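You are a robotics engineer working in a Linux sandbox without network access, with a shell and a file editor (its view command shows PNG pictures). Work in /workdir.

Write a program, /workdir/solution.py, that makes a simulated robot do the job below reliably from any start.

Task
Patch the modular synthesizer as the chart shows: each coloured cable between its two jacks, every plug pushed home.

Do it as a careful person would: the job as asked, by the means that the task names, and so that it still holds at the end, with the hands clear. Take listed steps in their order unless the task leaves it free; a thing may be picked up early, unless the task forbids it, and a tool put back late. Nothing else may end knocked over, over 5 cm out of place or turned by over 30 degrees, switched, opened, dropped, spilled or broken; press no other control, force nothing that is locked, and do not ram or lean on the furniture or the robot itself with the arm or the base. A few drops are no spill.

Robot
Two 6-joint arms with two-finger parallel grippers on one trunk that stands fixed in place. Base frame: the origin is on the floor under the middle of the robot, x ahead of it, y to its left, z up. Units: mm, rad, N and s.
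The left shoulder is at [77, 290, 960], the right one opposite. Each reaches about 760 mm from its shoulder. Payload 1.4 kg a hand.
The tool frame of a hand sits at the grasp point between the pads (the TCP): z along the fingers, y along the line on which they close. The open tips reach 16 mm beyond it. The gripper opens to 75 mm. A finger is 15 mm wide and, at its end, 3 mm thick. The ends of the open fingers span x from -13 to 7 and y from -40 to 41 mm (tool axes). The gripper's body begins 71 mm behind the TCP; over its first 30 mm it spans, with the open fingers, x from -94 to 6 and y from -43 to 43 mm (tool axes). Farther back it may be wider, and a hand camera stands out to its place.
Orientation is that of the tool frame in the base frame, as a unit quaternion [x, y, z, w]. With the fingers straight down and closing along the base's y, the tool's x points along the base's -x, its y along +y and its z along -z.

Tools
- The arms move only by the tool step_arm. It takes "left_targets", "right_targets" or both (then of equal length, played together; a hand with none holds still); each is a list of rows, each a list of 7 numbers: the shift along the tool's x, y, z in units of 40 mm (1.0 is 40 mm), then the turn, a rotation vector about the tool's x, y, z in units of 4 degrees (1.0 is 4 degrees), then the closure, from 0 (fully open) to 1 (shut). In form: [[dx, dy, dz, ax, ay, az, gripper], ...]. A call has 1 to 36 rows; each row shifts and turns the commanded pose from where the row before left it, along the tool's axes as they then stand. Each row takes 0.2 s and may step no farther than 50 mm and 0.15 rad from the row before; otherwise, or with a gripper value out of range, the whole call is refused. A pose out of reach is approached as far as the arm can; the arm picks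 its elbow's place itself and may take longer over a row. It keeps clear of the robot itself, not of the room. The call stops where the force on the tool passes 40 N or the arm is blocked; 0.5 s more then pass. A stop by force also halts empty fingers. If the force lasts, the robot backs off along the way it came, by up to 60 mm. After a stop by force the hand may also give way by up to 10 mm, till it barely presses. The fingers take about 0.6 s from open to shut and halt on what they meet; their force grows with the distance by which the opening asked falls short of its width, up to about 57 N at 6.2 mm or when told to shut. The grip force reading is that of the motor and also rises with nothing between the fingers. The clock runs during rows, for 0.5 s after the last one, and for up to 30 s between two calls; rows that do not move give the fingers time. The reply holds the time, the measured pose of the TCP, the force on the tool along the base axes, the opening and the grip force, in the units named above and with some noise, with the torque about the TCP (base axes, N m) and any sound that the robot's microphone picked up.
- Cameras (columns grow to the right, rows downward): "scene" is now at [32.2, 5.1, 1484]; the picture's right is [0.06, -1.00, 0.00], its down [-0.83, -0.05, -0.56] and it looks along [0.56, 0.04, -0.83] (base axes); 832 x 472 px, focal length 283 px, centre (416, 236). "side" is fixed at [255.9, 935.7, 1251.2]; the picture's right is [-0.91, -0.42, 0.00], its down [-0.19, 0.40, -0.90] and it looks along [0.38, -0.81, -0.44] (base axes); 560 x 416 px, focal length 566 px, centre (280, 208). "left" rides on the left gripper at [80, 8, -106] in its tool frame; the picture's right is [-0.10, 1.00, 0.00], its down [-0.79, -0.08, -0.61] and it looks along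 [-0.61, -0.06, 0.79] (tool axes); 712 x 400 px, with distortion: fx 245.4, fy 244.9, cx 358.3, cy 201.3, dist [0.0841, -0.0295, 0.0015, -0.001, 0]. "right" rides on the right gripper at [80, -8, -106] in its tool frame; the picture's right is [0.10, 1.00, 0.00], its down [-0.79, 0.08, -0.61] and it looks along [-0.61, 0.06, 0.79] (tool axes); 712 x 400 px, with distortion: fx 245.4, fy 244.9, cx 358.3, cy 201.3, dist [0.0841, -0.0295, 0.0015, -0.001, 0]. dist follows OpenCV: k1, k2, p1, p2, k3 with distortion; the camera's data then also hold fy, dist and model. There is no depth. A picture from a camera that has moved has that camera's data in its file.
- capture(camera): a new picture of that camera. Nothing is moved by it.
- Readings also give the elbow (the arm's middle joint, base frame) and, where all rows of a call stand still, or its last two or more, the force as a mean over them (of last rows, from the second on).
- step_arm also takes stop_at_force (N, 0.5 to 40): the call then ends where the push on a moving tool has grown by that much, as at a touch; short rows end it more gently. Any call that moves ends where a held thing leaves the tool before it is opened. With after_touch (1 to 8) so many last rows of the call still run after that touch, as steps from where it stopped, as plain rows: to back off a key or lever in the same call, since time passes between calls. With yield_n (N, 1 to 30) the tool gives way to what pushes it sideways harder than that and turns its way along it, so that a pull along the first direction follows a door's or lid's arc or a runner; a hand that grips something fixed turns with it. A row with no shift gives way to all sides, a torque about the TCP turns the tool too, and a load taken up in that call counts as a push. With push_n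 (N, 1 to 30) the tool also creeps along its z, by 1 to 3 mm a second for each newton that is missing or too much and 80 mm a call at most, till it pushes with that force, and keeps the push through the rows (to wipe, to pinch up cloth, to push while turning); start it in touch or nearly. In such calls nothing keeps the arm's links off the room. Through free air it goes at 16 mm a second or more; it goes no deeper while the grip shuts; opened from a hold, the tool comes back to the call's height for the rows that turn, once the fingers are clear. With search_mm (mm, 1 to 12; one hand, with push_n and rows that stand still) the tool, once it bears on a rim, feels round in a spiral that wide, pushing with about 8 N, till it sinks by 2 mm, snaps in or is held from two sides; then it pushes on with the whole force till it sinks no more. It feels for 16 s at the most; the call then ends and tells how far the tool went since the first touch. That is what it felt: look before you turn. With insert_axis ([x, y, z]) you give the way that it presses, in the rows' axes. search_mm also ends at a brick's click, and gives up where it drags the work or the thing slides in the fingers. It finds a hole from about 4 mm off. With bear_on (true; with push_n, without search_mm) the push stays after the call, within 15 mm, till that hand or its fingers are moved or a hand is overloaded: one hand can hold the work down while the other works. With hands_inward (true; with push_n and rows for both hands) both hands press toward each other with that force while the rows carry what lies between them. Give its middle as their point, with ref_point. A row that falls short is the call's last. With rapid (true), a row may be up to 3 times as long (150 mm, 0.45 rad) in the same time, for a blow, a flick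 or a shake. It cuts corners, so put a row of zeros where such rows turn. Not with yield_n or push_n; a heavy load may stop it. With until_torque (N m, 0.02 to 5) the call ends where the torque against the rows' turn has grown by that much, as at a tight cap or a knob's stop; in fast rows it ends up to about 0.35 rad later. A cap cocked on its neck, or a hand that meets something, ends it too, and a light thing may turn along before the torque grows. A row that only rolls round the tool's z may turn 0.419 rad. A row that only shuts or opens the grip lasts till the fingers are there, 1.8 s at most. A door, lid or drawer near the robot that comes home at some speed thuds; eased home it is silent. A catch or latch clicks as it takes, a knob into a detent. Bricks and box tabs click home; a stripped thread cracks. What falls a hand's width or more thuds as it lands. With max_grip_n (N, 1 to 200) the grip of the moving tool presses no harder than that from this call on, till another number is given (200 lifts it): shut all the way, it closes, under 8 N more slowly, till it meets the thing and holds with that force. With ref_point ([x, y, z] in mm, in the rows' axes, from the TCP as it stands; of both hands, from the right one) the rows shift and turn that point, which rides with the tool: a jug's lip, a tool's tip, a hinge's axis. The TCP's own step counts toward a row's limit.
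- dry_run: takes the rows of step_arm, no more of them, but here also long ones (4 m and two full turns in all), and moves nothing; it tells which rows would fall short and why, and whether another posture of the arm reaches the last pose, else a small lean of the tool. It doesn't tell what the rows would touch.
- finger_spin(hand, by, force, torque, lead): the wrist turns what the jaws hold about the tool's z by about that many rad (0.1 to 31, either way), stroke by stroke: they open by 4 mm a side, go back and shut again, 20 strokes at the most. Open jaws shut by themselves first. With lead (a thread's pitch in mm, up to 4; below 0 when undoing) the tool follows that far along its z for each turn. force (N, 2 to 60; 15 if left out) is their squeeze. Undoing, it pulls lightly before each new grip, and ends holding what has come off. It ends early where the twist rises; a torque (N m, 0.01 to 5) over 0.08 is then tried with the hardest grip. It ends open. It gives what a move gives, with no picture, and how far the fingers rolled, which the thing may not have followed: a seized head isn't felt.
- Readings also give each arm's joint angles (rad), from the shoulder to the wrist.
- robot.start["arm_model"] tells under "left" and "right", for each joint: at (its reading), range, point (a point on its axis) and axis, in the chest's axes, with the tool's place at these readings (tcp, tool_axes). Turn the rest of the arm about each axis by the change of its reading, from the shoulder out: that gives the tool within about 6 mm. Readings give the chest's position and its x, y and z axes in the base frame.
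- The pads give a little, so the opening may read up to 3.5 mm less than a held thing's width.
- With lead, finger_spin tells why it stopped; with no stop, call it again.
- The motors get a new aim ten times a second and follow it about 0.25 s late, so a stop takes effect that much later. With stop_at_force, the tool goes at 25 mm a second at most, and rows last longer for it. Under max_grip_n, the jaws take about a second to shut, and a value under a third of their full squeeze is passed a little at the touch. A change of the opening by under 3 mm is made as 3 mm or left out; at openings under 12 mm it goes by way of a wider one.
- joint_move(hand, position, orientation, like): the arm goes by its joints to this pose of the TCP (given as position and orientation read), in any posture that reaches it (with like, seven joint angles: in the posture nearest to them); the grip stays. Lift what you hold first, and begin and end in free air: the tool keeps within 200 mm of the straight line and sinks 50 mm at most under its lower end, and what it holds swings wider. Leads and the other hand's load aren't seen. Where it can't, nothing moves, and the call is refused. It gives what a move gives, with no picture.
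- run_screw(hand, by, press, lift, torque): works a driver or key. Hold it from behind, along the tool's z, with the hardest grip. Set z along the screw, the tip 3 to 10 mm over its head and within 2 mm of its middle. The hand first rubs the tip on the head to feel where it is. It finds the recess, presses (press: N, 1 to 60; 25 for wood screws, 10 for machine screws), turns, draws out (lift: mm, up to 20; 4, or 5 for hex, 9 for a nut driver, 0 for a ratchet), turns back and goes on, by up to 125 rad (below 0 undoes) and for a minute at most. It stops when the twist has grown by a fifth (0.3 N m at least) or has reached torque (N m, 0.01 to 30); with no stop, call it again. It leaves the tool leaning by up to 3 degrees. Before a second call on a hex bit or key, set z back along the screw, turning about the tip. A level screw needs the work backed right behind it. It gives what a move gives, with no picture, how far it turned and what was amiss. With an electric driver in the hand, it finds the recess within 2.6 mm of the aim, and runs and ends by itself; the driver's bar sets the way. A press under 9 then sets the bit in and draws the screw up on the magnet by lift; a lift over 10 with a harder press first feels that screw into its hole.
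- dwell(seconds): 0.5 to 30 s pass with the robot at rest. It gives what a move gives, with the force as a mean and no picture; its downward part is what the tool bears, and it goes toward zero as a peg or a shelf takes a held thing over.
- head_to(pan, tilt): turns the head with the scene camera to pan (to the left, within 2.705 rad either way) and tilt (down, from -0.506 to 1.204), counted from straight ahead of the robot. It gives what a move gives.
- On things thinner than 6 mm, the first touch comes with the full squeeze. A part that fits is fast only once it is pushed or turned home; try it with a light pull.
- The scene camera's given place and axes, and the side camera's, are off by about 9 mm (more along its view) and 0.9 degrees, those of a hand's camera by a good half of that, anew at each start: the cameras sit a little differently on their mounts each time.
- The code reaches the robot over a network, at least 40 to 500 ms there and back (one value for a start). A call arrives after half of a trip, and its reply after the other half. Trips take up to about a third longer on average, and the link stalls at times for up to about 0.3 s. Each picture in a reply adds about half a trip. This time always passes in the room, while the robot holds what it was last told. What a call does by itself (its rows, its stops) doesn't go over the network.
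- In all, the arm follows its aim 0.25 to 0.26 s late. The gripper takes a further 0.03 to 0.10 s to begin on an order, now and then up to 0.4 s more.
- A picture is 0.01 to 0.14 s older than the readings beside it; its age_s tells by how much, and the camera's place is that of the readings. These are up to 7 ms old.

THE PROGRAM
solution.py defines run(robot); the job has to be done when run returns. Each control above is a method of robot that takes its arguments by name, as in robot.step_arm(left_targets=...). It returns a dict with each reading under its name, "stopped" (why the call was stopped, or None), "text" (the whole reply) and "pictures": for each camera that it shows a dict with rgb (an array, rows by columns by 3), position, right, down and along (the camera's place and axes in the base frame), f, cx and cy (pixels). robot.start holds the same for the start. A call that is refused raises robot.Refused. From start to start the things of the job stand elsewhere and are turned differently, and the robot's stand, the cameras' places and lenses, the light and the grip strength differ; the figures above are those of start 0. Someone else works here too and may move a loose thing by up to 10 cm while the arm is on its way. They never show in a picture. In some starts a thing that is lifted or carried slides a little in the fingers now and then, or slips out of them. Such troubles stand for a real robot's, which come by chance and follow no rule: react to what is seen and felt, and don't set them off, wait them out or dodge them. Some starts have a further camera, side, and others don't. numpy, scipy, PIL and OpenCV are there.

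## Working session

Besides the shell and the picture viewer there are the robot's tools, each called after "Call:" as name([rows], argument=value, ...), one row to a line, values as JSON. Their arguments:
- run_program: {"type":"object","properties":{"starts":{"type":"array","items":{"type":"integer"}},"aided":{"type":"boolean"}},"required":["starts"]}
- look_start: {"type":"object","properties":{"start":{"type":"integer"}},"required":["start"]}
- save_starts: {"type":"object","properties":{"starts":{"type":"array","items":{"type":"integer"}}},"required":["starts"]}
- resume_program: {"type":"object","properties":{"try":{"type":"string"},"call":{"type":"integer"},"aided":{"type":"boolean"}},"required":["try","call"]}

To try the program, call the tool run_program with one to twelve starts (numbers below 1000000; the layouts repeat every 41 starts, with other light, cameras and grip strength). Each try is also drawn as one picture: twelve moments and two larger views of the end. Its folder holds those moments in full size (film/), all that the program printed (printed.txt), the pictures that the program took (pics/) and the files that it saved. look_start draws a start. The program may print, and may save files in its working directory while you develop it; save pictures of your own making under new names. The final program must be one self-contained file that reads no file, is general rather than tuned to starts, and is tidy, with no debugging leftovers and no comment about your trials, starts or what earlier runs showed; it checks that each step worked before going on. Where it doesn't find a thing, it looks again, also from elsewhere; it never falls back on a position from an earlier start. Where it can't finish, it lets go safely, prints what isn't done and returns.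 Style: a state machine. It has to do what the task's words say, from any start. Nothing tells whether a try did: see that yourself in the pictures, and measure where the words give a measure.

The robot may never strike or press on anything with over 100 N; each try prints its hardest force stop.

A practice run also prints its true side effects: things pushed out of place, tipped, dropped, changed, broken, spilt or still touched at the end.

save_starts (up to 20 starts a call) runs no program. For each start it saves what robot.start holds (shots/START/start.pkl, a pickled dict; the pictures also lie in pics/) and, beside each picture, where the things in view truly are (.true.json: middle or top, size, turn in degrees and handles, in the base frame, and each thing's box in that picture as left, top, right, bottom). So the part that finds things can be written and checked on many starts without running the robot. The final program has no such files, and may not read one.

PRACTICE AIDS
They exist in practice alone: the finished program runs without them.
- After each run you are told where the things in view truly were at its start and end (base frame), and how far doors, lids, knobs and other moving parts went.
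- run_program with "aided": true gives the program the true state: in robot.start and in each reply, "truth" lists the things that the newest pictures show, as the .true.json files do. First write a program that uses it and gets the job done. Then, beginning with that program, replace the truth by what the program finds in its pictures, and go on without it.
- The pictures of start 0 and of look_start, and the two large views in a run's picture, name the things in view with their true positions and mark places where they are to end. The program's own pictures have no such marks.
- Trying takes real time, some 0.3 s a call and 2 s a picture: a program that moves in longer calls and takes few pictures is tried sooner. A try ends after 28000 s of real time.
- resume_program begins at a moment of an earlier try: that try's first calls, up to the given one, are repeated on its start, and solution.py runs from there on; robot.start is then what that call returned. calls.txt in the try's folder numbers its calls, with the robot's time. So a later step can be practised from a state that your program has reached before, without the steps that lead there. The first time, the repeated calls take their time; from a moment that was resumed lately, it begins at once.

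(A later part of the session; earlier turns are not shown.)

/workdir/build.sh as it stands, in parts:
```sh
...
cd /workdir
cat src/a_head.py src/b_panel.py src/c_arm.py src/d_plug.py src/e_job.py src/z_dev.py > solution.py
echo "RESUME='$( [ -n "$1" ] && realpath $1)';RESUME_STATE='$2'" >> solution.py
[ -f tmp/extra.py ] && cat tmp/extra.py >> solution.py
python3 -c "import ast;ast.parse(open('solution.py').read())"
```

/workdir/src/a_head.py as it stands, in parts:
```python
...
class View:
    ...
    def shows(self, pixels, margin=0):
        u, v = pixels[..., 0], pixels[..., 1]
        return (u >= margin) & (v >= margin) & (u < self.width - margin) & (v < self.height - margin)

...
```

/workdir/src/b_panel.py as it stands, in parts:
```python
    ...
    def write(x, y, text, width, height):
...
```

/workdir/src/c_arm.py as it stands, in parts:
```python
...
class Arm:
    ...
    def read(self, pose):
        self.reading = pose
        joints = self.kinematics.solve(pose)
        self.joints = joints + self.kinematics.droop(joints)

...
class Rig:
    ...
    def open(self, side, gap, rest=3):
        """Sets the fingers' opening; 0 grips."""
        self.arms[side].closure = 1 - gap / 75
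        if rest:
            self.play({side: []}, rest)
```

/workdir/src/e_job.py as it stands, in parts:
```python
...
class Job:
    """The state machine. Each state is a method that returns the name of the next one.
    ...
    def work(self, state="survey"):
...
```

```bash
cd /workdir && cat src/c_arm.py
```

```text
# ---------------------------------------------------------------- arms

class Kinematics:
    """The six turning joints of one arm: swivel, shoulder, elbow, wrist pitch, wrist yaw and roll."""

    def __init__(self, model, chest):
        self.used = [i for i, axis in enumerate(model["axis"]) if norm(axis) > 0.5]
        self.home = np.array(model["at"], float)[self.used]
        self.limits = np.array(model["range"], float)[self.used]
        self.points = np.array(model["point"], float)[self.used] + chest
        self.axes = unit(np.array(model["axis"], float)[self.used])
        u, _, vt = np.linalg.svd(np.array(model["tool_axes"], float).T)
        self.tool = Pose(np.array(model["tcp"]) + chest, u @ vt)
        # The arm is laid out straight ahead with its fingers down; solve() counts from there.
        self.ahead = np.array([0.0, *self.home[1:4], np.pi / 2, 0.0])
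        fingers = self.chain(self.ahead)[0].R[:, 2]
        self.ahead[3] += np.arctan2(fingers[0], -fingers[2])
        tool, points, axes = self.chain(self.ahead)
        wrist = points[4] + axes[4] * ((points[5] - points[4]) @ axes[4])
        self.wrist = tool.inv()(wrist)
        self.signs = np.sign([axes[0, 2], 1, 1, 1, axes[4, 0], axes[5, 2]])
        corners = [complex(p[0] - points[0, 0], -p[2]) for p in (*points[1:4], wrist)]
        self.shoulder, self.links = corners[0], np.diff(corners)
        self.limits[2, 0] = np.angle(self.links[0] / self.links[1]) + self.ahead[2] + 0.3

    def chain(self, joints):
        """The tool's pose, and each joint's point and axis."""
        R, p = np.eye(3), np.zeros(3)
        points, axes = np.empty((6, 3)), np.empty((6, 3))
        for i in range(6):
            points[i], axes[i] = R @ self.points[i] + p, R @ self.axes[i]
            step = turn(axes[i] * (joints[i] - self.home[i]))
            R, p = step @ R, step @ (p - points[i]) + points[i]
        return Pose(p, R) @ self.tool, points, axes

    def forward(self, joints):
        return self.chain(joints)[0]

    def solve(self, goal):
        """The joint angles for a tool pose; spare() tells whether the arm can take them."""
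        wrist = goal(self.wrist) - [*self.points[0, :2], 0]
        swivel = np.arctan2(wrist[1], wrist[0])
        R = turn([0, 0, -swivel]) @ goal.R
        yaw, pitch, roll = np.arcsin(R[1, 2]), np.arctan2(-R[0, 2], -R[2, 2]), np.arctan2(-R[1, 0], R[1, 1])
        span = complex(np.hypot(*wrist[:2]), -wrist[2]) - self.links[2] * np.exp(1j * pitch) - self.shoulder
        upper, fore = np.abs(self.links[:2])
        cosine = (abs(span) ** 2 - upper ** 2 - fore ** 2) / (2 * upper * fore)
        bend = np.arccos(np.clip(cosine, -1, 1)) - max(cosine - 1, 0)
        shoulder = np.angle(span / (upper + fore * np.exp(1j * bend)) / self.links[0])
        elbow = bend - np.angle(self.links[1] / self.links[0])
        return self.ahead + self.signs * [swivel, shoulder, elbow, pitch - shoulder - elbow, yaw, roll]

    def spare(self, joints):
        """How far (rad) the joints are from the nearest limit; below 0 they are beyond it."""
        return float(min((joints - self.limits[:, 0]).min(), (self.limits[:, 1] - joints).min()))

    def droop(self, joints):
        """The turn that the hand's weight adds, unread, in the wrist's gears."""
        tool, points, axes = self.chain(joints)
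        levers = np.sum(np.cross(tool([-40, 0, -100]) - points, -UP) * axes, axis=1)
        return np.array([0, 0, 0, 0.0055, 0.004, 0]) * np.tanh(levers / 15)


SIDES = ("left", "right")


class Calibration:
    """A Kalman filter over what the readings miss: the errors of both arms and the panel's place."""

    OFFSETS, PLAY, GAINS, MOUNT, SHIFT, LEAN = (slice(i, i + n) for i, n in
                                                ((0, 6), (6, 6), (12, 6), (18, 6), (24, 3), (27, 2)))
    ARM_SPREAD = np.r_[np.radians([1, 1, 1, 2.7, 2.7, 2.7]), 0.0012, 0.0012, 0.0012, 0.003, 0.003, 0.004,
                       0.002, 0.006, 0.006, 0.004, 0.005, 0.002, 5, 5, 5, np.radians([0.6, 0.6, 0.6]),
                       3.5, 3.5, 3.5, np.radians([0.7, 0.7])]
    PANEL_SPREAD = np.array([20, 15, 0, 0, 0, np.radians(2)])
    PARTS = {"left": np.arange(0, 29), "right": np.arange(29, 58), "panel": np.arange(58, 64)}

    def __init__(self, arms):
        self.arms = arms
        self.panel_guess = None
        self.reset()

    def reset(self):
        self.state, self.covariance, self.sightings = np.zeros(64), np.eye(64), []

    def errors(self, side, state=None):
        return (self.state if state is None else state)[self.PARTS[side]] * self.ARM_SPREAD

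    def foot(self, side, errors):
        """How the whole arm is displaced, given that the tool's place is read about right in its home posture."""
        kinematics, lean = self.arms[side].kinematics, turn([*errors[self.LEAN], 0])
        at_home = kinematics.forward(kinematics.home + errors[self.OFFSETS])
        return Pose(kinematics.tool.p + errors[self.SHIFT] - lean @ at_home.p, lean)

    def slips(self, side, errors, joints):
        return errors[self.OFFSETS] + errors[self.PLAY] + errors[self.GAINS] * (joints - self.arms[side].kinematics.home)

    def hand(self, side, joints, state=None):
        """The tool's true pose at these joint angles (readings with their droop)."""
        errors = self.errors(side, state)
        return self.foot(side, errors) @ self.arms[side].kinematics.forward(joints + self.slips(side, errors, joints))

    def mount(self, side, state=None):
        return self.arms[side].mount.nudged(self.errors(side, state)[self.MOUNT])

    def camera(self, side, joints, state=None):
        return self.hand(side, joints, state) @ self.mount(side, state)

    def joints(self, side, pose):
        """The joint readings at which the tool truly has this pose."""
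        errors, kinematics = self.errors(side), self.arms[side].kinematics
        true = kinematics.solve(self.foot(side, errors).inv() @ pose)
        return true - self.slips(side, errors, true - errors[self.OFFSETS]) - kinematics.droop(true)

    def panel(self, state=None):
        return self.panel_guess.nudged((self.state if state is None else state)[self.PARTS["panel"]] * self.PANEL_SPREAD)

    def loosen(self, indices, kept):
        self.state[indices] *= kept
        self.covariance[indices] *= kept
        self.covariance[:, indices] *= kept
        self.covariance[indices, indices] += 1 - kept ** 2

    def place_panel(self, guess):
        self.panel_guess = guess
        self.loosen(self.PARTS["panel"], 0.0)

    def moved(self, side, angle):
        self.loosen(self.PARTS[side][self.PLAY], np.exp(-angle / 0.3))

    def slopes(self, parts, function, state):
        """The derivative of a function of the state that depends on the named parts of it."""
        value = function(state)
        slopes = np.zeros((len(value), len(state)))
        for i in np.concatenate([self.PARTS[part] for part in parts]):
            slopes[:, i] = (function(state + 0.01 * (np.arange(len(state)) == i)) - value) / 0.01
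        return slopes

    def sight_panel(self, view):
        """Learns from the panel's landmarks in a hand's view. Returns how many of them were found."""
        def camera(state):
            return self.panel(state).inv() @ self.camera(view.side, view.joints, state)

        parts, expected = (view.side, "panel"), camera(self.state)
        slopes = self.slopes(parts, lambda state: camera(state).minus(expected), self.state)
        marks, pixels = track_panel(view.at(expected), slopes @ self.covariance @ slopes.T)
        if len(marks) < 6:
            return 0
        return len(marks) * self.learn(parts, lambda state: (view.at(camera(state)).project(marks) - pixels).ravel() / 0.4)

    def weigh(self, parts, misfit, anchor):
        """The state and its information after a measurement, which is taken as linear about `anchor`."""
        slopes = self.slopes(parts, misfit, anchor)
        prior = np.linalg.inv(self.covariance)
        information = prior + slopes.T @ slopes
        return anchor - np.linalg.solve(information, slopes.T @ misfit(anchor) + prior @ (anchor - self.state)), information

    def learn(self, parts, misfit, limit=40.0):
        """Takes in a measurement, given as its misfit (in standard deviations) for a state. Tells if it was credible."""
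        state = self.state
        for _ in range(3):
            state, information = self.weigh(parts, misfit, state)
        if (state - self.state) @ np.linalg.solve(self.covariance, state - self.state) > limit:
            return False
        self.state, self.covariance = state, np.linalg.inv(information)
        self.sightings = [*self.sightings, (parts, misfit)]
        return True

    def revise(self):
        """Works through the sightings again, now that it is known where to linearise them."""
        anchor = self.state
        self.state, self.covariance = np.zeros_like(anchor), np.eye(len(anchor))
        for parts, misfit in self.sightings:
            for side in SIDES:
                self.moved(side, np.inf)
            self.state, information = self.weigh(parts, misfit, anchor)
            self.covariance = np.linalg.inv(information)


class Arm:
    """One arm's model, its last reading and what it was last told."""

    def __init__(self, side, start):
        self.side = side
        self.kinematics = Kinematics(start["arm_model"][side], np.array(start["chest position"]))
        self.take(start)
        self.aim = self.reading
        self.mount = self.reading.inv() @ View(start["pictures"][side]).pose
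        self.cast = np.ones(3)
        self.closure = 1.0 if self.gap < 12 else max(0.0, 1 - self.gap / 75)

    def take(self, reply):
        self.read(Pose(reply[self.side + "_position"], Rotation.from_quat(reply[self.side + "_orientation"]).as_matrix()))
        self.gap = reply[self.side + "_finger_gap"]
        self.force = np.array(reply[self.side + "_force"], float)

    def read(self, pose):
        self.reading = pose
        joints = self.kinematics.solve(pose)
        self.joints = joints + self.kinematics.droop(joints)

    def rows(self, path):
        steps = [a.inv() @ b for a, b in zip(path, path[1:])]
        return [[*map(float, step.p / 40), *map(float, np.degrees(turn_vector(step.R)) / 4), self.closure] for step in steps]

    def nearest(self, path):
        """The pose on a commanded path that is nearest to the reading."""
        poses = [a.nudged(b.minus(a) * u) for a, b in zip(path, path[1:]) for u in np.linspace(0, 1, 11)]
        return min(poses, key=lambda pose: norm(pose.minus(self.reading) * [1, 1, 1, 50, 50, 50]))

    def resync(self):
        """After a move through free air: draws the record of the commanded pose toward where the arm came to rest."""
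        miss = self.reading.minus(self.aim)
        self.aim = self.aim.nudged(miss * (0.9 if norm(miss[:3]) > 10 or norm(miss[3:]) > 0.08 else 0.2))


class Rig:
    """Moves the two arms to true poses and takes pictures from true places."""

    def __init__(self, robot):
        self.robot = robot
        self.arms = {side: Arm(side, robot.start) for side in SIDES}
        self.known = Calibration(self.arms)

    def pose(self, side):
        return self.known.hand(side, self.arms[side].joints)

    def spare(self, side, pose):
        return self.arms[side].kinematics.spare(self.known.joints(side, pose))

    def look(self, side):
        arm = self.arms[side]
        view = View(self.robot.capture(camera=side)["pictures"][side], arm.cast)
        arm.read(view.pose @ arm.mount.inv())
        view.side, view.joints = side, arm.joints
        return self.placed(view)

    def placed(self, view, state=None):
        """A hand's view, set where its camera truly was as far as that is known now."""
        return view.at(self.known.camera(view.side, view.joints, state))

    def play(self, paths, rest=0, **options):
        """Sends the arms along lists of commanded poses, all of one length, and then lets them rest."""
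        paths = {side: [self.arms[side].aim, *path] for side, path in paths.items()}
        paths = {side: path + path[-1:] * rest for side, path in paths.items()}
        count = len(next(iter(paths.values()))) - 1
        size = -(-count // -(-count // 36))
        for first in range(0, count, size):
            parts = {side: path[first:first + size + 1] for side, path in paths.items()}
            reply = self.robot.step_arm(**{side + "_targets": self.arms[side].rows(part) for side, part in parts.items()},
                                        **options)
            for side, arm in self.arms.items():
                before = arm.joints
                arm.take(reply)
                self.known.moved(side, np.abs(arm.joints - before).max())
                if side in parts:
                    arm.aim = arm.nearest(parts[side]) if reply["stopped"] else parts[side][-1]
                    if "is now the measured one" in reply["text"]:
                        arm.aim = arm.reading
            if reply["stopped"]:
                break
        return reply

    def within_reach(self, side, goal):
        """The pose itself or, if it is too far for the arm, the same place with the fingers leaned outward."""
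        axis = unit(np.cross(goal.p - self.arms[side].kinematics.points[0], UP))
        poses = (Pose(goal.p, turn(np.radians(lean) * axis) @ goal.R) for lean in range(0, 60, 3))
        return next((pose for pose in poses if self.spare(side, pose) > 0.02), goal)

    def route(self, side, goal):
        """The way to a true pose, as a function from 0 to 1: a straight line wherever the arm can follow one."""
        kinematics, aim, goal = self.arms[side].kinematics, self.arms[side].aim, self.within_reach(side, goal)
        first, last = kinematics.solve(aim), np.clip(self.known.joints(side, goal), *(kinematics.limits + [0.02, -0.02]).T)
        end = kinematics.forward(last)

        def by_joints(u):
            return kinematics.forward(first + u * (last - first))

        def straight(u):
            return Pose(aim.p + u * (end.p - aim.p), by_joints(u).R)

        room = min(kinematics.spare(first), kinematics.spare(last), 0.04) - 0.02
        fits = all(kinematics.spare(kinematics.solve(straight(u))) > room for u in np.linspace(0.1, 0.9, 7))
        return straight if fits else by_joints

    def move(self, goals, pace=40.0, rest=0, **options):
        """Moves the given hands together to true poses, by at most `pace` mm a row."""
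        routes = {side: self.route(side, goal) for side, goal in goals.items()}
        count = 1
        for route in routes.values():
            poses = [route(u) for u in np.linspace(0, 1, 9)]
            steps = np.array([b.minus(a) for a, b in zip(poses, poses[1:])])
            count = max(count, 8 * np.linalg.norm(steps[:, :3], axis=1).max() / pace,
                        8 * np.linalg.norm(steps[:, 3:], axis=1).max() / 0.125)
        speeds = np.ones(int(np.ceil(count)))
        if pace > 10 and count > 1:
            speeds = np.r_[0.5, speeds[1:], 0.4, 0.1]
        shares = np.cumsum(speeds) / speeds.sum()
        reply = self.play({side: [route(u) for u in shares] for side, route in routes.items()}, rest, **options)
        if rest and not reply["stopped"]:
            for side in goals:
                self.arms[side].resync()
        return reply

    def settle(self, side, goal, within=0.8, tries=4):
        """Corrects for the joints' friction until the tool is at the goal's place. Returns the distance left."""
        arm = self.arms[side]
        for _ in range(tries):
            miss = goal.minus(self.pose(side))
            if norm(miss[:3]) < within or norm(miss[:3]) > 40:
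                break
            twist = 0.7 * miss[3:] * min(1.0, 0.15 / norm(miss[3:])) * (norm(miss[3:]) > 0.03)
            self.play({side: [arm.aim.nudged(np.r_[0.8 * miss[:3], twist])]})
        return norm(goal.p - self.pose(side).p)

    def open(self, side, gap, rest=3):
        """Sets the fingers' opening; 0 grips."""
        self.arms[side].closure = 1 - gap / 75
        if rest:
            self.play({side: []}, rest)
```

```bash
cd /workdir && cat src/a_head.py src/d_plug.py src/z_dev.py
```

```text
import copy

import cv2
import numpy as np
from scipy.optimize import least_squares
from scipy.spatial.transform import Rotation

# ---------------------------------------------------------------- geometry

UP = np.array([0.0, 0.0, 1.0])


def turn(vector):
    """The rotation matrix of a rotation vector (rad)."""
    return cv2.Rodrigues(np.asarray(vector, float))[0]


def turn_vector(matrix):
    return Rotation.from_matrix(matrix).as_rotvec()


def about_x(degrees):
    return turn([np.radians(degrees), 0, 0])


def about_y(degrees):
    return turn([0, np.radians(degrees), 0])


def about_z(degrees):
    return turn([0, 0, np.radians(degrees)])


def unit(vector):
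    vector = np.asarray(vector, float)
    return vector / np.maximum(np.linalg.norm(vector, axis=-1, keepdims=True), 1e-9)


def norm(vector):
    return float(np.linalg.norm(vector))


def heading(vector):
    return float(np.degrees(np.arctan2(vector[1], vector[0])))


def wrap(degrees):
    return (degrees + 180.0) % 360.0 - 180.0


class Pose:
    """A frame: its origin p and its axes, the columns of R."""

    def __init__(self, p=(0, 0, 0), R=None):
        self.p = np.array(p, float)
        self.R = np.eye(3) if R is None else np.array(R, float)

    def __matmul__(self, other):
        return Pose(self.R @ other.p + self.p, self.R @ other.R)

    def __call__(self, points):
        return np.asarray(points, float) @ self.R.T + self.p

    def inv(self):
        return Pose(-self.R.T @ self.p, self.R.T)

    def shifted(self, shift):
        return Pose(self.p + shift, self.R)

    def nudged(self, twist):
        """Shifted by twist[:3] and turned about its own origin by twist[3:]."""
        return Pose(self.p + twist[:3], turn(twist[3:]) @ self.R)

    def minus(self, other):
        """The twist that nudges other onto this pose."""
        return np.r_[self.p - other.p, turn_vector(self.R @ other.R.T)]


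def hand_axes(yaw, forward, sideways=0.0):
    """Tool axes with the fingers down, then leaned forward and sideways and turned by yaw (degrees)."""
    return about_z(yaw) @ about_x(sideways) @ about_y(-forward) @ np.diag([-1.0, 1.0, -1.0])


# Hue and its tolerance (degrees), and the saturations between which a pixel comes to count as that colour.
COLOURS = {"green": (131, 36, 0.15, 0.35), "yellow": (48, 16, 0.48, 0.62), "red": (2, 12, 0.30, 0.55),
           "purple": (271, 30, 0.18, 0.35), "blue": (222, 22, 0.27, 0.45)}


class View:
    """A picture and the camera that took it."""

    def __init__(self, picture, cast=1.0):
        self.rgb = np.ascontiguousarray(np.round(picture["rgb"] / cast), np.uint8)
        self.height, self.width = self.rgb.shape[:2]
        self.focal = np.array([picture["f"], picture.get("fy", picture["f"])], float)
        self.centre = np.array([picture["cx"], picture["cy"]], float)
        self.dist = np.array(picture.get("dist", np.zeros(5)), float)
        u, _, vt = np.linalg.svd(np.column_stack([picture[k] for k in ("right", "down", "along")]))
        self.pose = Pose(picture["position"], u @ vt)
        self.tints = {}

    def tint(self, colour):
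        """How much each pixel has this colour, from 0 to 1."""
        if colour not in self.tints:
            middle, tolerance, pale, full = COLOURS[colour]
            rgb = cv2.GaussianBlur(self.rgb.astype(np.float32), (0, 0), 0.6)
            hue = cv2.cvtColor(rgb, cv2.COLOR_RGB2HSV)[..., 0]
            saturation = np.ptp(rgb, axis=2) / (rgb.max(axis=2) + 10)
            self.tints[colour] = np.float32(np.clip((saturation - pale) / (full - pale), 0, 1)
                                            * np.clip(2.5 - 2 * np.abs(wrap(hue - middle)) / tolerance, 0, 1))
        return self.tints[colour]

    def chroma(self, colour):
        """How far each pixel is from grey toward this colour. Blur does not shift this image's edges."""
        toward = unit(np.cos(np.radians(COLOURS[colour][0] - np.array([0, 120, 240]))))
        return cv2.GaussianBlur(np.float32(self.rgb @ toward), (0, 0), 0.6)

    def at(self, pose):
        """The same picture with the camera taken to be at this pose."""
        other = copy.copy(self)
        other.pose = pose
        return other

    def _distort(self, x, y):
        k1, k2, p1, p2, k3 = self.dist
        r2 = np.minimum(x * x + y * y, 3.2)
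        radial = 1 + r2 * (k1 + r2 * (k2 + r2 * k3))
        return (x * radial + 2 * p1 * x * y + p2 * (r2 + 2 * x * x),
                y * radial + p1 * (r2 + 2 * y * y) + 2 * p2 * x * y)

    def project(self, points):
        local = (np.asarray(points, float) - self.pose.p) @ self.pose.R
        depth = np.maximum(local[..., 2], 1.0)
        pixels = np.stack(self._distort(local[..., 0] / depth, local[..., 1] / depth), -1)
        return np.where(local[..., 2:] > 1.0, pixels * self.focal + self.centre, -1e4)

    def rays(self, pixels):
        seen = (np.asarray(pixels, float) - self.centre) / self.focal
        x, y = seen[..., 0], seen[..., 1]
        for _ in range(6):
            dx, dy = self._distort(x, y)
            x, y = x + (seen[..., 0] - dx), y + (seen[..., 1] - dy)
        return unit(np.stack([x, y, np.ones_like(x)], -1)) @ self.pose.R.T

    def on_level(self, pixels, z):
        """Where the rays through these pixels meet the level plane at height z."""
        rays = self.rays(pixels)
        reach = (z - self.pose.p[2]) / np.minimum(rays[..., 2], -1e-3)
        return self.pose.p + rays * reach[..., None]

    def shows(self, pixels, margin=0):
        u, v = pixels[..., 0], pixels[..., 1]
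        return (u >= margin) & (v >= margin) & (u < self.width - margin) & (v < self.height - margin)

    def sample(self, points, image=None):
        """The picture (or an image of its size) at a two-dimensional grid of points."""
        pixels = self.project(points).astype(np.float32)
        return cv2.remap(self.rgb if image is None else image, pixels[..., 0], pixels[..., 1], cv2.INTER_LINEAR)

    def cast(self, grey_points):
        """The colour cast: how much stronger each channel is than the weakest at a grid of points that are grey."""
        rgb = np.median(self.sample(grey_points)[self.shows(self.project(grey_points))], axis=0) + 1.0
        return rgb / rgb.min()


# ---------------------------------------------------------------- plugs
# Plug frame: origin at the root of the pin, z along the pin, y along the line on which the fingers close on it.

PIN, BODY, BODY_RADIUS = 14.0, 24.5, 4.75


def plug_frame(root, axis, across):
    z = unit(axis)
    x = unit(np.cross(across, z))
    return Pose(root, np.column_stack([x, np.cross(z, x), z]))


def centred(plug):
    """A plug's pose in the tool frame once the fingers have closed on it."""
    return plug_frame(plug.p * [1, 0, 1], plug.R[:, 2] * [1, 0, 1], [0, 1, 0])


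def grasp(angle, along, depth):
    """The tool's pose in the plug frame: the pin points `angle` degrees from the fingers toward the camera,
    and the plug's point at `along` lies `depth` beyond the TCP."""
    R = about_y(-angle)
    return Pose(np.array([0, 0, along]) - R @ [0, 0, depth], R)


def outline_marks(band, whole):
    """Points just inside a plug's outline, then as many just outside it; of its front end alone unless `whole`.
    Each row: along the axis, across it, toward the rim of an end face, and onward in the picture."""
    inner, outer = [], []
    for side in (1, -1):
        widths = [(along, BODY_RADIUS) for along in (np.linspace(2 - BODY, -2, 7) if whole else (-0.5, -2, -3.5))]
        for along, radius in widths + [(-BODY - 4, 3.3), (-BODY - 8, 2.7)] * whole:
            inner.append([along, side * max(radius - band, 0), 0, 0])
            outer.append([along, side * (radius + band), 0, 0])
        for off in (1.0, 2.2, 3.2):
            rim = np.sqrt(BODY_RADIUS ** 2 - off ** 2)
            inner.append([0, side * off, rim, -band])
            outer.append([0, side * off, rim, band])
    return np.array(inner + outer)[..., None]


def outline_scores(view, image, roots, axes, band, whole=True):
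    """For each plug pose, by how much the image is stronger `band` mm inside its outline than outside."""
    sight = unit(roots - 12 * axes - view.pose.p)
    across = unit(np.cross(axes, sight))
    onward = np.cross(sight, across)
    bulge = np.abs(np.sum(axes * sight, axis=1))[:, None, None] * onward[:, None]
    marks = outline_marks(band, whole)
    points = (roots[:, None] + marks[:, 0] * axes[:, None] + marks[:, 1] * across[:, None]
              + marks[:, 2] * bulge + marks[:, 3] * onward[:, None])
    inside, outside = np.split(view.sample(points, image), 2, axis=1)
    return np.mean(inside - outside, axis=1)


def fit_plug(views, colour, guess, spread, whole=True):
    """The pose near a guess at which a plug best matches the views, and its poorest match among them (0 to 1).
    `spread` is the doubt in the guess: along its three axes (mm) and about its x and y (degrees)."""
    def poses(draws):
        offsets = draws * spread
        about = np.radians(offsets[:, 3:])
        axes = np.column_stack([np.sin(about[:, 1]), -np.sin(about[:, 0]), np.cos(about).prod(axis=1)])
        return guess(offsets[:, :3]), unit(axes) @ guess.R.T

    def matches(images, draws, band):
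        return np.array([outline_scores(view, image, *poses(draws), band, whole) for view, image in zip(views, images)])

    def scaled_chroma(view, draws):
        roots, axes = poses(draws)
        image = view.chroma(colour)
        return image / max(np.percentile(view.sample((roots - 3 * axes)[None], image), 70), 4.0)

    random, tints = np.random.default_rng(0), [view.tint(colour) for view in views]
    images, draws = tints, 1.3 * random.normal(size=(4000, 5))
    for band, kept in ((2.5, 100), (2.0, 60), (1.6, 60), (1.5, 60), (1.0, 60), (1.0, 80)):
        best = draws[np.argsort(0.01 * np.sum(draws ** 2, axis=1) - matches(images, draws, band).sum(axis=0))[:kept]]
        if band == 1.6:
            best = best[np.linalg.norm(best - best[0], axis=1) < 2]
            images = [scaled_chroma(view, best) for view in views]
        jitter = np.minimum(0.3, 0.25 * band * np.array([1, 1, 1, 3, 3]) / spread)
        draws = best[random.integers(len(best), size=1200)] + jitter * random.normal(size=(1200, 5))
    draw = best.mean(axis=0, keepdims=True)
    roots, axes = poses(draw)
    return plug_frame(roots[0], axes[0], guess.R[:, 1]), float(matches(tints, draw, 2.2).min())


def lying_plugs(view, colour, z, centre, reach):
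    """The plugs of a colour that lie at height z within reach of a point, best first, each with its match."""
    image = view.tint(colour)
    grid = level_grid(centre, (reach, reach), 2.0, z)
    middles = grid[cv2.blur(view.sample(grid, image), (3, 3)) > 0.55]
    middles = middles[::len(middles) // 1200 + 1]
    angles = np.radians(np.arange(0, 360, 15))
    ways = np.column_stack([np.cos(angles), np.sin(angles), 0 * angles])
    axes = np.tile(ways, (len(middles), 1))
    roots = np.repeat(middles, len(ways), axis=0) + 12 * axes
    scores = outline_scores(view, image, roots, axes, 2.5) if len(roots) else np.zeros(0)
    found = []
    while len(found) < 3 and scores.max(initial=0) > 0.4:
        best = np.argmax(scores)
        middle = roots[best] - 12 * axes[best]
        fits = [fit_plug([view], colour, plug_frame(middle + 12 * axis, axis, np.cross(axis, UP)), [0.1, 2, 6, 8, 0.1])
                for axis in (axes[best], -axes[best])]
        plug, score = max(fits, key=lambda fit: fit[1])
        found.append((plug, score))
        local = plug.inv()(roots - 12 * axes)
        scores[(np.abs(local[:, 1]) < 9) & (np.abs(local[:, 2] + 20) < 35)] = scores[best] = 0
    return sorted(found, key=lambda fit: -fit[1])


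def on_wood(view, plug):
    """Whether a lying plug has the wooden board on both sides of it."""
    beside = [[[-5, y, along] for along in range(-16, 13, 4)] for y in (-12, -9, 9, 12)]
    rgb = np.float32(view.sample(plug(beside)))
    return np.percentile((rgb[..., 0] - rgb[..., 2]) / (rgb.sum(axis=2) + 10), 60) > 0.09




# ---------------------------------------------------------------- development harness
import pickle, time, os
np.set_printoptions(precision=2, suppress=True, linewidth=200)
KEYS = ('t:', 'left_', 'right_', 'chest', 'head', 'left joints', 'right joints')
class Spy:
    def __init__(s, robot, n=0): s.r = robot; s.n = n; s.start = robot.start; s.Refused = robot.Refused; s.t0 = time.time(); s.truth = None; s.t = 0
    def __getattr__(s, name):
        def call(**kw):
            r = getattr(s.r, name)(**kw); s.n += 1; s.truth = r.get('truth', s.truth); s.t = r.get('t', s.t)
            for c, pic in (r.get('pictures') or {}).items():
                import json
                cv2.imwrite('p_%03d_%s.png' % (s.n, c), pic['rgb'][..., ::-1], [cv2.IMWRITE_PNG_COMPRESSION, 1])
                json.dump({k: np.asarray(v).tolist() for k, v in pic.items() if k != 'rgb'}, open('p_%03d_%s.json' % (s.n, c), 'w'))
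            notes = [l for l in r['text'].split('\n') if l and not l.startswith(KEYS) and not l.startswith('stops so far')]
            if name != 'capture' and notes and not (len(notes) == 1 and 'as much as was asked' in notes[0]): log('   #', name, {k: v for k, v in kw.items() if 'targets' not in k}, [n[:330] for n in notes])
            return r
        return call
SPY = [None]
def log(*a):
    with open('log.txt', 'a') as f: print('[%d t%.0f w%.0f]' % (SPY[0].n, SPY[0].t, time.time() - SPY[0].t0), *[round(float(x), 2) if isinstance(x, (float, np.floating)) else x for x in a], file=f)
def freeze(o, memo):
    if isinstance(o, Spy): return ('@spy',)
    if isinstance(o, dict): return {k: freeze(v, memo) for k, v in o.items() if k != 'sightings'}
    if isinstance(o, (list, tuple, set)): return type(o)(freeze(v, memo) for v in o)
    if type(o).__name__ in globals() and hasattr(o, '__dict__') and not isinstance(o, np.ndarray):
        if id(o) in memo: return ('@ref', id(o))
        memo[id(o)] = 1; return ('@obj', id(o), type(o).__name__, freeze(o.__dict__, memo))
    return o
def thaw(o, memo):
    if isinstance(o, tuple) and o and isinstance(o[0], str) and o[0][:1] == '@':
        if o[0] == '@spy': return SPY[0]
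        if o[0] == '@ref': return memo[o[1]]
        x = memo[o[1]] = object.__new__(globals()[o[2]]); x.__dict__.update(thaw(o[3], memo))
        if o[2] == 'Calibration': x.sightings = []
        return x
    if isinstance(o, dict): return {k: thaw(v, memo) for k, v in o.items()}
    if isinstance(o, (list, tuple, set)): return type(o)(thaw(v, memo) for v in o)
    return o
def checkpoint(job, state):
    log('=====', state, job.colour); pickle.dump((SPY[0].n, state, freeze(job, {})), open('ck_%03d_%s.pk' % (SPY[0].n, state), 'wb'))
def note(tag, view, **kw):
    pickle.dump(dict(tag=tag, n=SPY[0].n, side=getattr(view, 'side', 'scene'), pose=(view.pose.p, view.pose.R), **freeze(kw, {})), open('v_%03d_%s.pk' % (SPY[0].n, tag), 'wb'))
def snap(*cams):
    for c in cams or ('side',):
        try: SPY[0].capture(camera=c)
        except SPY[0].Refused: pass
def true_plugs(col):
    out = []
    for t in SPY[0].truth or []:
        if t['name'] == col + ' mini plug':
            y = np.radians(t['yaw']); a = np.radians(t['tilt']); ax = -np.array([-np.sin(a) * np.sin(y), np.sin(a) * np.cos(y), np.cos(a)])
            out.append((np.array(t['centre']) + 11 * ax, ax))
    return out
def compare(col, P):
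    T = [t for t in SPY[0].truth or [] if t['name'] == col + ' mini plug']
    if T:
        c = P([0, 0, -11]); t = min(T, key=lambda t: norm(t['centre'] - c)); e = t['centre'] - c
        log('   truth-est', e, 'in plug frame', P.R.T @ e, 'tilt', t['tilt'], 'est %.0f' % np.degrees(np.arccos(-P.R[2, 2])))
_play = Rig.play
def play(self, paths, rest=0, **kw):
    r = _play(self, paths, rest, **kw)
    if VERBOSE: log('     lag', *[(h[0], np.round(e[:3], 1).tolist(), np.round(np.degrees(e[3:]), 1).tolist(), self.arms[h].force.tolist()) for h in paths for e in [self.arms[h].reading.minus(self.arms[h].aim)]])
    return r
Rig.play = play
VERBOSE = False
def run(robot):
    spy = SPY[0] = Spy(robot)
    if robot.start.get('t', 99) > 0.5:
        spy.n, state, frozen = pickle.load(open(RESUME, 'rb')); job = thaw(frozen, {}); state = RESUME_STATE or state
    else: job, state = Job(spy), 'survey'
    job.work(state)
```

```bash
cd /workdir && rm -f tmp/extra.py && cat > src/0_doc.py <<'EOF'
"""Patches the modular synthesizer as its chart shows.

The head camera finds the synthesizer and reads the chart. Views of the panel then tell how the hands and their
cameras truly lie. Cable by cable, the right hand picks up a plug by its pin and holds it out; the left hand takes it
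by its body, feels for the jack and pushes it home. At the end every plug is looked at once more.

Units are mm, N and degrees unless stated otherwise."""
EOF
cat > src/y_run.py <<'EOF'

def run(robot):
    Job(robot).work()
EOF
cat > final.sh <<'EOF'
#!/bin/bash
cd /workdir
cat src/0_doc.py src/a_head.py src/b_panel.py src/c_arm.py src/d_plug.py src/e_job.py src/y_run.py | grep -v '#D$' | python3 -c "
import sys,re
s=sys.stdin.read()
s=re.sub(r'\n{4,}','\n\n\n',s)
open('solution.py','w').write(s)"
python3 -c "import ast;ast.parse(open('solution.py').read())"
python3 -m pyflakes solution.py 2>/dev/null
wc solution.py
EOF
chmod +x final.sh && ./final.sh && grep -n "log(\|note(\|snap(\|compare(\|checkpoint" solution.py; tail -12 solution.py; cat src/b_panel.py
```

```text
 1515  8799 74796 solution.py
270:        light = np.log(rgb.astype(np.float32) + 12)
        return "report"

    def report(self):
        for side in SIDES:
            self.rig.open(side, 30)
        missing = [f"{colour} in {jack}" for colour, jacks in self.patch.items() for jack in jacks if jack not in self.plugged]
        print("The patch is complete." if self.patch and not missing else "Not done: " + (", ".join(missing) or "all of it"))
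        return None


def run(robot):
    Job(robot).work()
# ---------------------------------------------------------------- the synthesizer's panel
# Panel frame: origin in the middle of the panel's face, x toward its knobs, y to the left, z up.

PANEL_Z = 788.0
MODULES = {"STEPS": ("PITCH", "GATE", "CLOCK"), "OSCILLATOR": ("PITCH", "RAMP", "PULSE"),
           "FILTER": ("INPUT", "OUTPUT", "CUTOFF"), "ENVELOPE": ("GATE", "OUTPUT", "INVERT"),
           "VOLUME": ("INPUT", "OUTPUT", "LEVEL")}
MODULE_Y = 132.0 - 66.0 * np.arange(5)
JACKS = {f"{module} {label}": np.array([x, middle + dy, 0.0])
         for (module, labels), middle in zip(MODULES.items(), MODULE_Y)
         for label, (x, dy) in zip(labels, ((-50.0, 16.5), (-50.0, -16.5), (-8.0, 0.0)))}
KNOBS = np.array([[36.0, y, 0.0] for y in MODULE_Y])
LANDMARKS = np.array(list(JACKS.values()) + [[x, y, 0.0] for x in (-70.0, 70.0) for y in MODULE_Y[1:] + 33])
GREY_SPOTS = np.array([[[x, y + dy, 0.0] for x in (-30, 8, 18) for dy in (-22, 22)] for y in MODULE_Y[::2]])
DRAWING_SCALE = 4.0
DRAWING_HALF = np.array([100.0, 200.0])


def draw_panel():
    """The panel as seen from above, its knob side at the top."""
    image = np.full((*(2 * DRAWING_SCALE * DRAWING_HALF).astype(int), 3), 120, np.uint8)

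    def fixed(x, y):
        return tuple(int(round(16 * ((half - v) * DRAWING_SCALE - 0.5))) for half, v in zip(DRAWING_HALF[::-1], (y, x)))

    def box(x0, y0, x1, y1, colour):
        cv2.rectangle(image, fixed(x0, y0), fixed(x1, y1), colour, -1, cv2.LINE_AA, 4)

    def disc(x, y, radius, grey):
        cv2.circle(image, fixed(x, y), int(16 * DRAWING_SCALE * radius), (grey,) * 3, -1, cv2.LINE_AA, 4)

    def write(x, y, text, width, height):
        canvas = np.zeros((60, 60 * len(text)), np.uint8)
        cv2.putText(canvas, text, (5, 50), cv2.FONT_HERSHEY_SIMPLEX, 1.6, 255, 5)
        left, top, w, h = cv2.boundingRect(canvas)
        size = (int(width * DRAWING_SCALE), int(height * DRAWING_SCALE))
        ink = cv2.resize(canvas[top:top + h, left:left + w], size, interpolation=cv2.INTER_AREA)[..., None] / 255.0
        u, v = (int(round(c / 16 - s / 2 + 0.5)) for c, s in zip(fixed(x, y), size))
        area = image[v:v + size[1], u:u + size[0]]
        area[:] = area * (1 - ink) + 60 * ink

    box(-100, 165, -75, -165, (50, 50, 50))
    for side in (1, -1):
        box(-78, 165 * side, 78, 179 * side, (170, 60, 30))
    for index, (module, y) in enumerate(zip(MODULES, MODULE_Y)):
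        box(-75, y + 33, 75, y - 33, (226, 216, 186) if index % 2 else (215, 215, 218))
        write(62.5, y, module, min(5.9 * len(module) + 4, 54), 6.5)
        disc(36, y, 10, 35)
        for dx in (-71.2, 71.2):
            disc(dx, y + 27, 2, 150)
            disc(dx, y - 27, 2, 150)
    for y in MODULE_Y[1:] + 33:
        box(-75, y + 0.15, 75, y - 0.15, (90, 90, 90))
    for name, (x, y, _) in JACKS.items():
        label = name.split()[1]
        write(x - 12.6, y, label, min(5.5 * len(label) - 1.3 * label.count("I") ** 0.5 * 2, 27.7), 5.2)
        for radius, grey in ((6.2, 115), (3.0, 170), (2.0, 25)):
            disc(x, y, radius, grey)
    return image


PANEL_DRAWING = draw_panel()
PANEL_GREY = cv2.cvtColor(PANEL_DRAWING, cv2.COLOR_RGB2GRAY).astype(np.float32)


def level_grid(centre, half, step, z):
    """Points on a level plane, laid out as a picture from above with x at its top and y at its left."""
    xs = centre[0] + np.arange(half[0] - step / 2, -half[0], -step)
    ys = centre[1] + np.arange(half[1] - step / 2, -half[1], -step)
    x, y = np.meshgrid(xs, ys, indexing="ij")
    return np.stack([x, y, np.full_like(x, z)], -1)


def best_match(view, image, drawing, frames, half, step):
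    """Slides a drawing over the planes of these frames, within `half` of their origins.
    Returns the frame in whose middle it best matches the view's image, and that match (0 to 1)."""
    grid, best = level_grid((0, 0), half, step, 0.0), (None, -1.0)
    for frame in frames:
        (u, v), score = peak(cv2.matchTemplate(view.sample(frame(grid), image), drawing, cv2.TM_CCOEFF_NORMED))
        if score > best[1]:
            middle = grid[0, 0] - step * np.array([v + (drawing.shape[0] - 1) / 2, u + (drawing.shape[1] - 1) / 2, 0])
            best = (Pose(frame(middle), frame.R), score)
    return best


def find_drawing(view, image, drawing, frames, half, step):
    """As best_match, but then also tries the best frame slightly turned, nearer and farther."""
    frame, _ = best_match(view, image, drawing, frames, half, step)
    sight = frame.p - view.pose.p
    frames = [frame.nudged(np.r_[far * sight, np.radians(yaw) * UP])
              for far in np.linspace(-0.05, 0.05, 11) for yaw in range(-3, 4)]
    return best_match(view, image, drawing, frames, step * (np.array(drawing.shape[:2]) / 2 + 4), step)


def search_panel(view, guess, turns):
    """Where the panel lies near a guess, turned from it by about one of `turns`; None if it is not seen."""
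    def features(rgb):
        light = np.log(rgb.astype(np.float32) + 12)
        return np.dstack([light.mean(2), 1.5 * (light[..., 0] - light[..., 1]), light[..., 1] - light[..., 2]])

    drawing = cv2.resize(PANEL_DRAWING, None, fx=0.1, fy=0.1, interpolation=cv2.INTER_AREA)[9:-9, 8:-8]
    panel, score = find_drawing(view, features(view.rgb), features(cv2.GaussianBlur(drawing, (0, 0), 0.7)),
                                [guess @ Pose(R=about_z(yaw)) for yaw in turns], (300, 460), 2.5)
    log("panel", score, panel.p, heading(panel.R[:, 0]))  #D
    return Pose(view.on_level(view.project(panel.p), PANEL_Z), panel.R) if score > 0.55 else None


def peak(scores):
    """The place of the highest score, to a fraction of a cell, and that score."""
    _, top, _, (u, v) = cv2.minMaxLoc(scores)
    place = np.array([u, v], float)
    for axis, (line, i) in enumerate(((scores[v], u), (scores[:, u], v))):
        if 0 < i < len(line) - 1:
            place[axis] += 0.5 * (line[i + 1] - line[i - 1]) / max(2 * top - line[i - 1] - line[i + 1], 1e-6)
    return place, top


def landmark_scores(view, grey, radius):
    """For each landmark in view (the view is in the panel frame): its expected pixel and its match at each shift."""
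    pad = 2 * radius + 40
    padded = cv2.copyMakeBorder(grey, pad, pad, pad, pad, cv2.BORDER_REPLICATE)
    found = []
    for mark in LANDMARKS:
        pixel = view.project(mark)
        corners = view.project(mark + np.array([[9, 12, 0], [9, -12, 0], [-9, 12, 0], [-9, -12, 0]]))
        if not view.shows(pixel, 6 - radius // 2) or corners.min() < -1e3:
            continue
        half = np.clip(np.abs(corners - pixel).max(0), 4, 24).astype(int)
        middle = np.round(pixel).astype(int)
        u, v = np.meshgrid(*(m + (np.arange(3 * (2 * h + 1)) - 3 * h - 1) / 3 for m, h in zip(middle, half)))
        spots = ((DRAWING_HALF - view.on_level(np.stack([u, v], -1), 0.0)[..., :2]) * DRAWING_SCALE - 0.5)
        spots = spots.astype(np.float32)
        patch = cv2.remap(PANEL_GREY, spots[..., 1], spots[..., 0], cv2.INTER_LINEAR, borderMode=cv2.BORDER_REPLICATE)
        patch = cv2.GaussianBlur(patch, (0, 0), 2.2)[1::3, 1::3]
        low, high = middle - half - radius + pad, middle + half + radius + pad + 1
        window = padded[low[1]:high[1], low[0]:high[0]]
        found.append((mark, pixel, cv2.matchTemplate(window, patch, cv2.TM_CCOEFF_NORMED)))
    return found


def fit_camera(view, expected, root, marks, pixels):
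    """The camera pose that puts the marks at these pixels; `root` is a root of its covariance about `expected`."""
    def misfit(z):
        miss = (view.at(expected.nudged(root @ z)).project(marks) - pixels) / 0.3
        length = np.linalg.norm(miss, axis=1, keepdims=True) + 1e-9
        return np.r_[(miss * np.sqrt(4 * np.log1p(length ** 2 / 4)) / length).ravel(), z]

    start = np.linalg.solve(root, view.pose.minus(expected))
    return expected.nudged(root @ least_squares(misfit, start, max_nfev=15).x)


def likely_cameras(view, grey, root):
    """The few camera poses, drawn from the expected spread, at which the landmarks match best."""
    def shifts(marks):
        return np.stack([view.at(view.pose.nudged(0.1 * column)).project(marks) - view.project(marks)
                         for column in root.T], -1) / 0.1

    inside = LANDMARKS[view.shows(view.project(LANDMARKS))]
    if len(inside) < 4:
        return []
    radius = int(np.clip(3 * np.median(np.linalg.norm(shifts(inside), axis=2).max(1)), 6, 70))
    found = landmark_scores(view, grey, radius)
    slopes = shifts(np.array([mark for mark, _, _ in found]))
    random = np.random.default_rng(0)
    draws = 1.3 * random.normal(size=(12000, 6))
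    for share in (0.1, 0.05, 0.025):
        slop = np.ones((2 * int(share * radius + 1) + 1,) * 2, np.uint8)
        total = -0.01 * np.sum(draws ** 2, axis=1)
        for slope, (_, _, scores) in zip(slopes, found):
            u, v = np.clip(np.round(slope @ draws.T).astype(int) + radius, 0, 2 * radius)
            total += cv2.dilate(np.maximum(scores - 0.3, 0) ** 2, slop)[v, u]
        best = draws[np.argsort(-total)[:300]]
        draws = np.repeat(best, 30, axis=0) + 2 * share * random.normal(size=(9000, 6))
    chosen = []
    for draw in best:
        if len(chosen) < 3 and all(np.abs(slopes @ (draw - other)).max() > 8 for other in chosen):
            chosen.append(draw)
    return [view.pose.nudged(root @ draw) for draw in chosen]


def track_panel(view, covariance):
    """Finds the landmarks in a view given in the panel frame. Returns those that fit and their pixels."""
    grey = cv2.cvtColor(view.rgb, cv2.COLOR_RGB2GRAY).astype(np.float32)
    root = np.linalg.cholesky(covariance + np.diag([1, 1, 1, 2e-5, 2e-5, 2e-5]))
    best = (0.0, [], [])
    for pose in likely_cameras(view, grey, root):
        for reach in (6, 3):
            found = [(mark, pixel, *peak(scores)) for mark, pixel, scores in landmark_scores(view.at(pose), grey, reach)]
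            found = [(mark, pixel + place - reach, score) for mark, pixel, place, score in found if score > 0.55]
            if len(found) < 4:
                break
            marks, pixels, scores = map(np.array, zip(*found))
            pose = fit_camera(view.at(pose), view.pose, root, marks, pixels)
        else:
            good = np.linalg.norm(view.at(pose).project(marks) - pixels, axis=1) < 1.0
            best = max(best, (np.sum(scores[good] - 0.45), marks[good], pixels[good]), key=lambda entry: entry[0])
    return best[1:]


# ---------------------------------------------------------------- the chart
# Chart frame: as the panel's, for the enlarged drawing of the panel on the leaning sheet.

CHART_SCALE, CHART_LEAN, CHART_Z = 1.176, 60.0, 899.0


def read_chart(view, panel):
    """The pose of the chart behind the panel and the two jacks of each colour on it; None if that is not clear."""
    def leaning(place, yaw):
        return Pose(place, about_z(yaw) @ about_y(-CHART_LEAN))

    def spots(places, radius):
        return np.linalg.norm(sheet[:, :, None] - CHART_SCALE * places, axis=3).min(axis=2) - radius

    sheet, jacks = level_grid((0, 0), (90, 201), 3.0, 0.0), np.array(list(JACKS.values()))
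    drawing = np.float32(np.clip(np.minimum(spots(KNOBS, 16), spots(jacks, 8)) / 5 + 0.5, 0, 1))
    whiteness = np.float32(view.rgb.min(axis=2))
    frames = [leaning([panel.p[0] + behind, panel.p[1], CHART_Z], yaw)
              for behind in range(180, 400, 30) for yaw in range(-30, 31, 5)]
    chart, score = find_drawing(view, whiteness, drawing, frames, (210, 450), 3.0)
    discs = chart(CHART_SCALE * jacks[:, None] + level_grid((0, 0), (4, 4), 2.0, 0.0).reshape(-1, 3))
    log("chart", score)  #D
    if score < 0.5 or not view.shows(view.project(discs)).all():
        return None
    rgb = view.sample(discs).mean(axis=1) / view.cast(chart(CHART_SCALE * GREY_SPOTS))
    hue, saturation, _ = cv2.cvtColor(np.float32(rgb[None]), cv2.COLOR_RGB2HSV)[0].T
    patch = {}
    for colour, (middle, *_) in COLOURS.items():
        strength = dict(zip(JACKS, saturation * (np.abs(wrap(hue - middle)) < 22)))
        first, second, third = sorted(JACKS, key=strength.get, reverse=True)[:3]
        if strength[second] < max(0.2, 1.3 * strength[third]):
            return None
        patch[colour] = sorted((first, second), key=lambda jack: JACKS[jack][1])
    return Pose(view.on_level(view.project(chart.p), CHART_Z), chart.R), patch
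```

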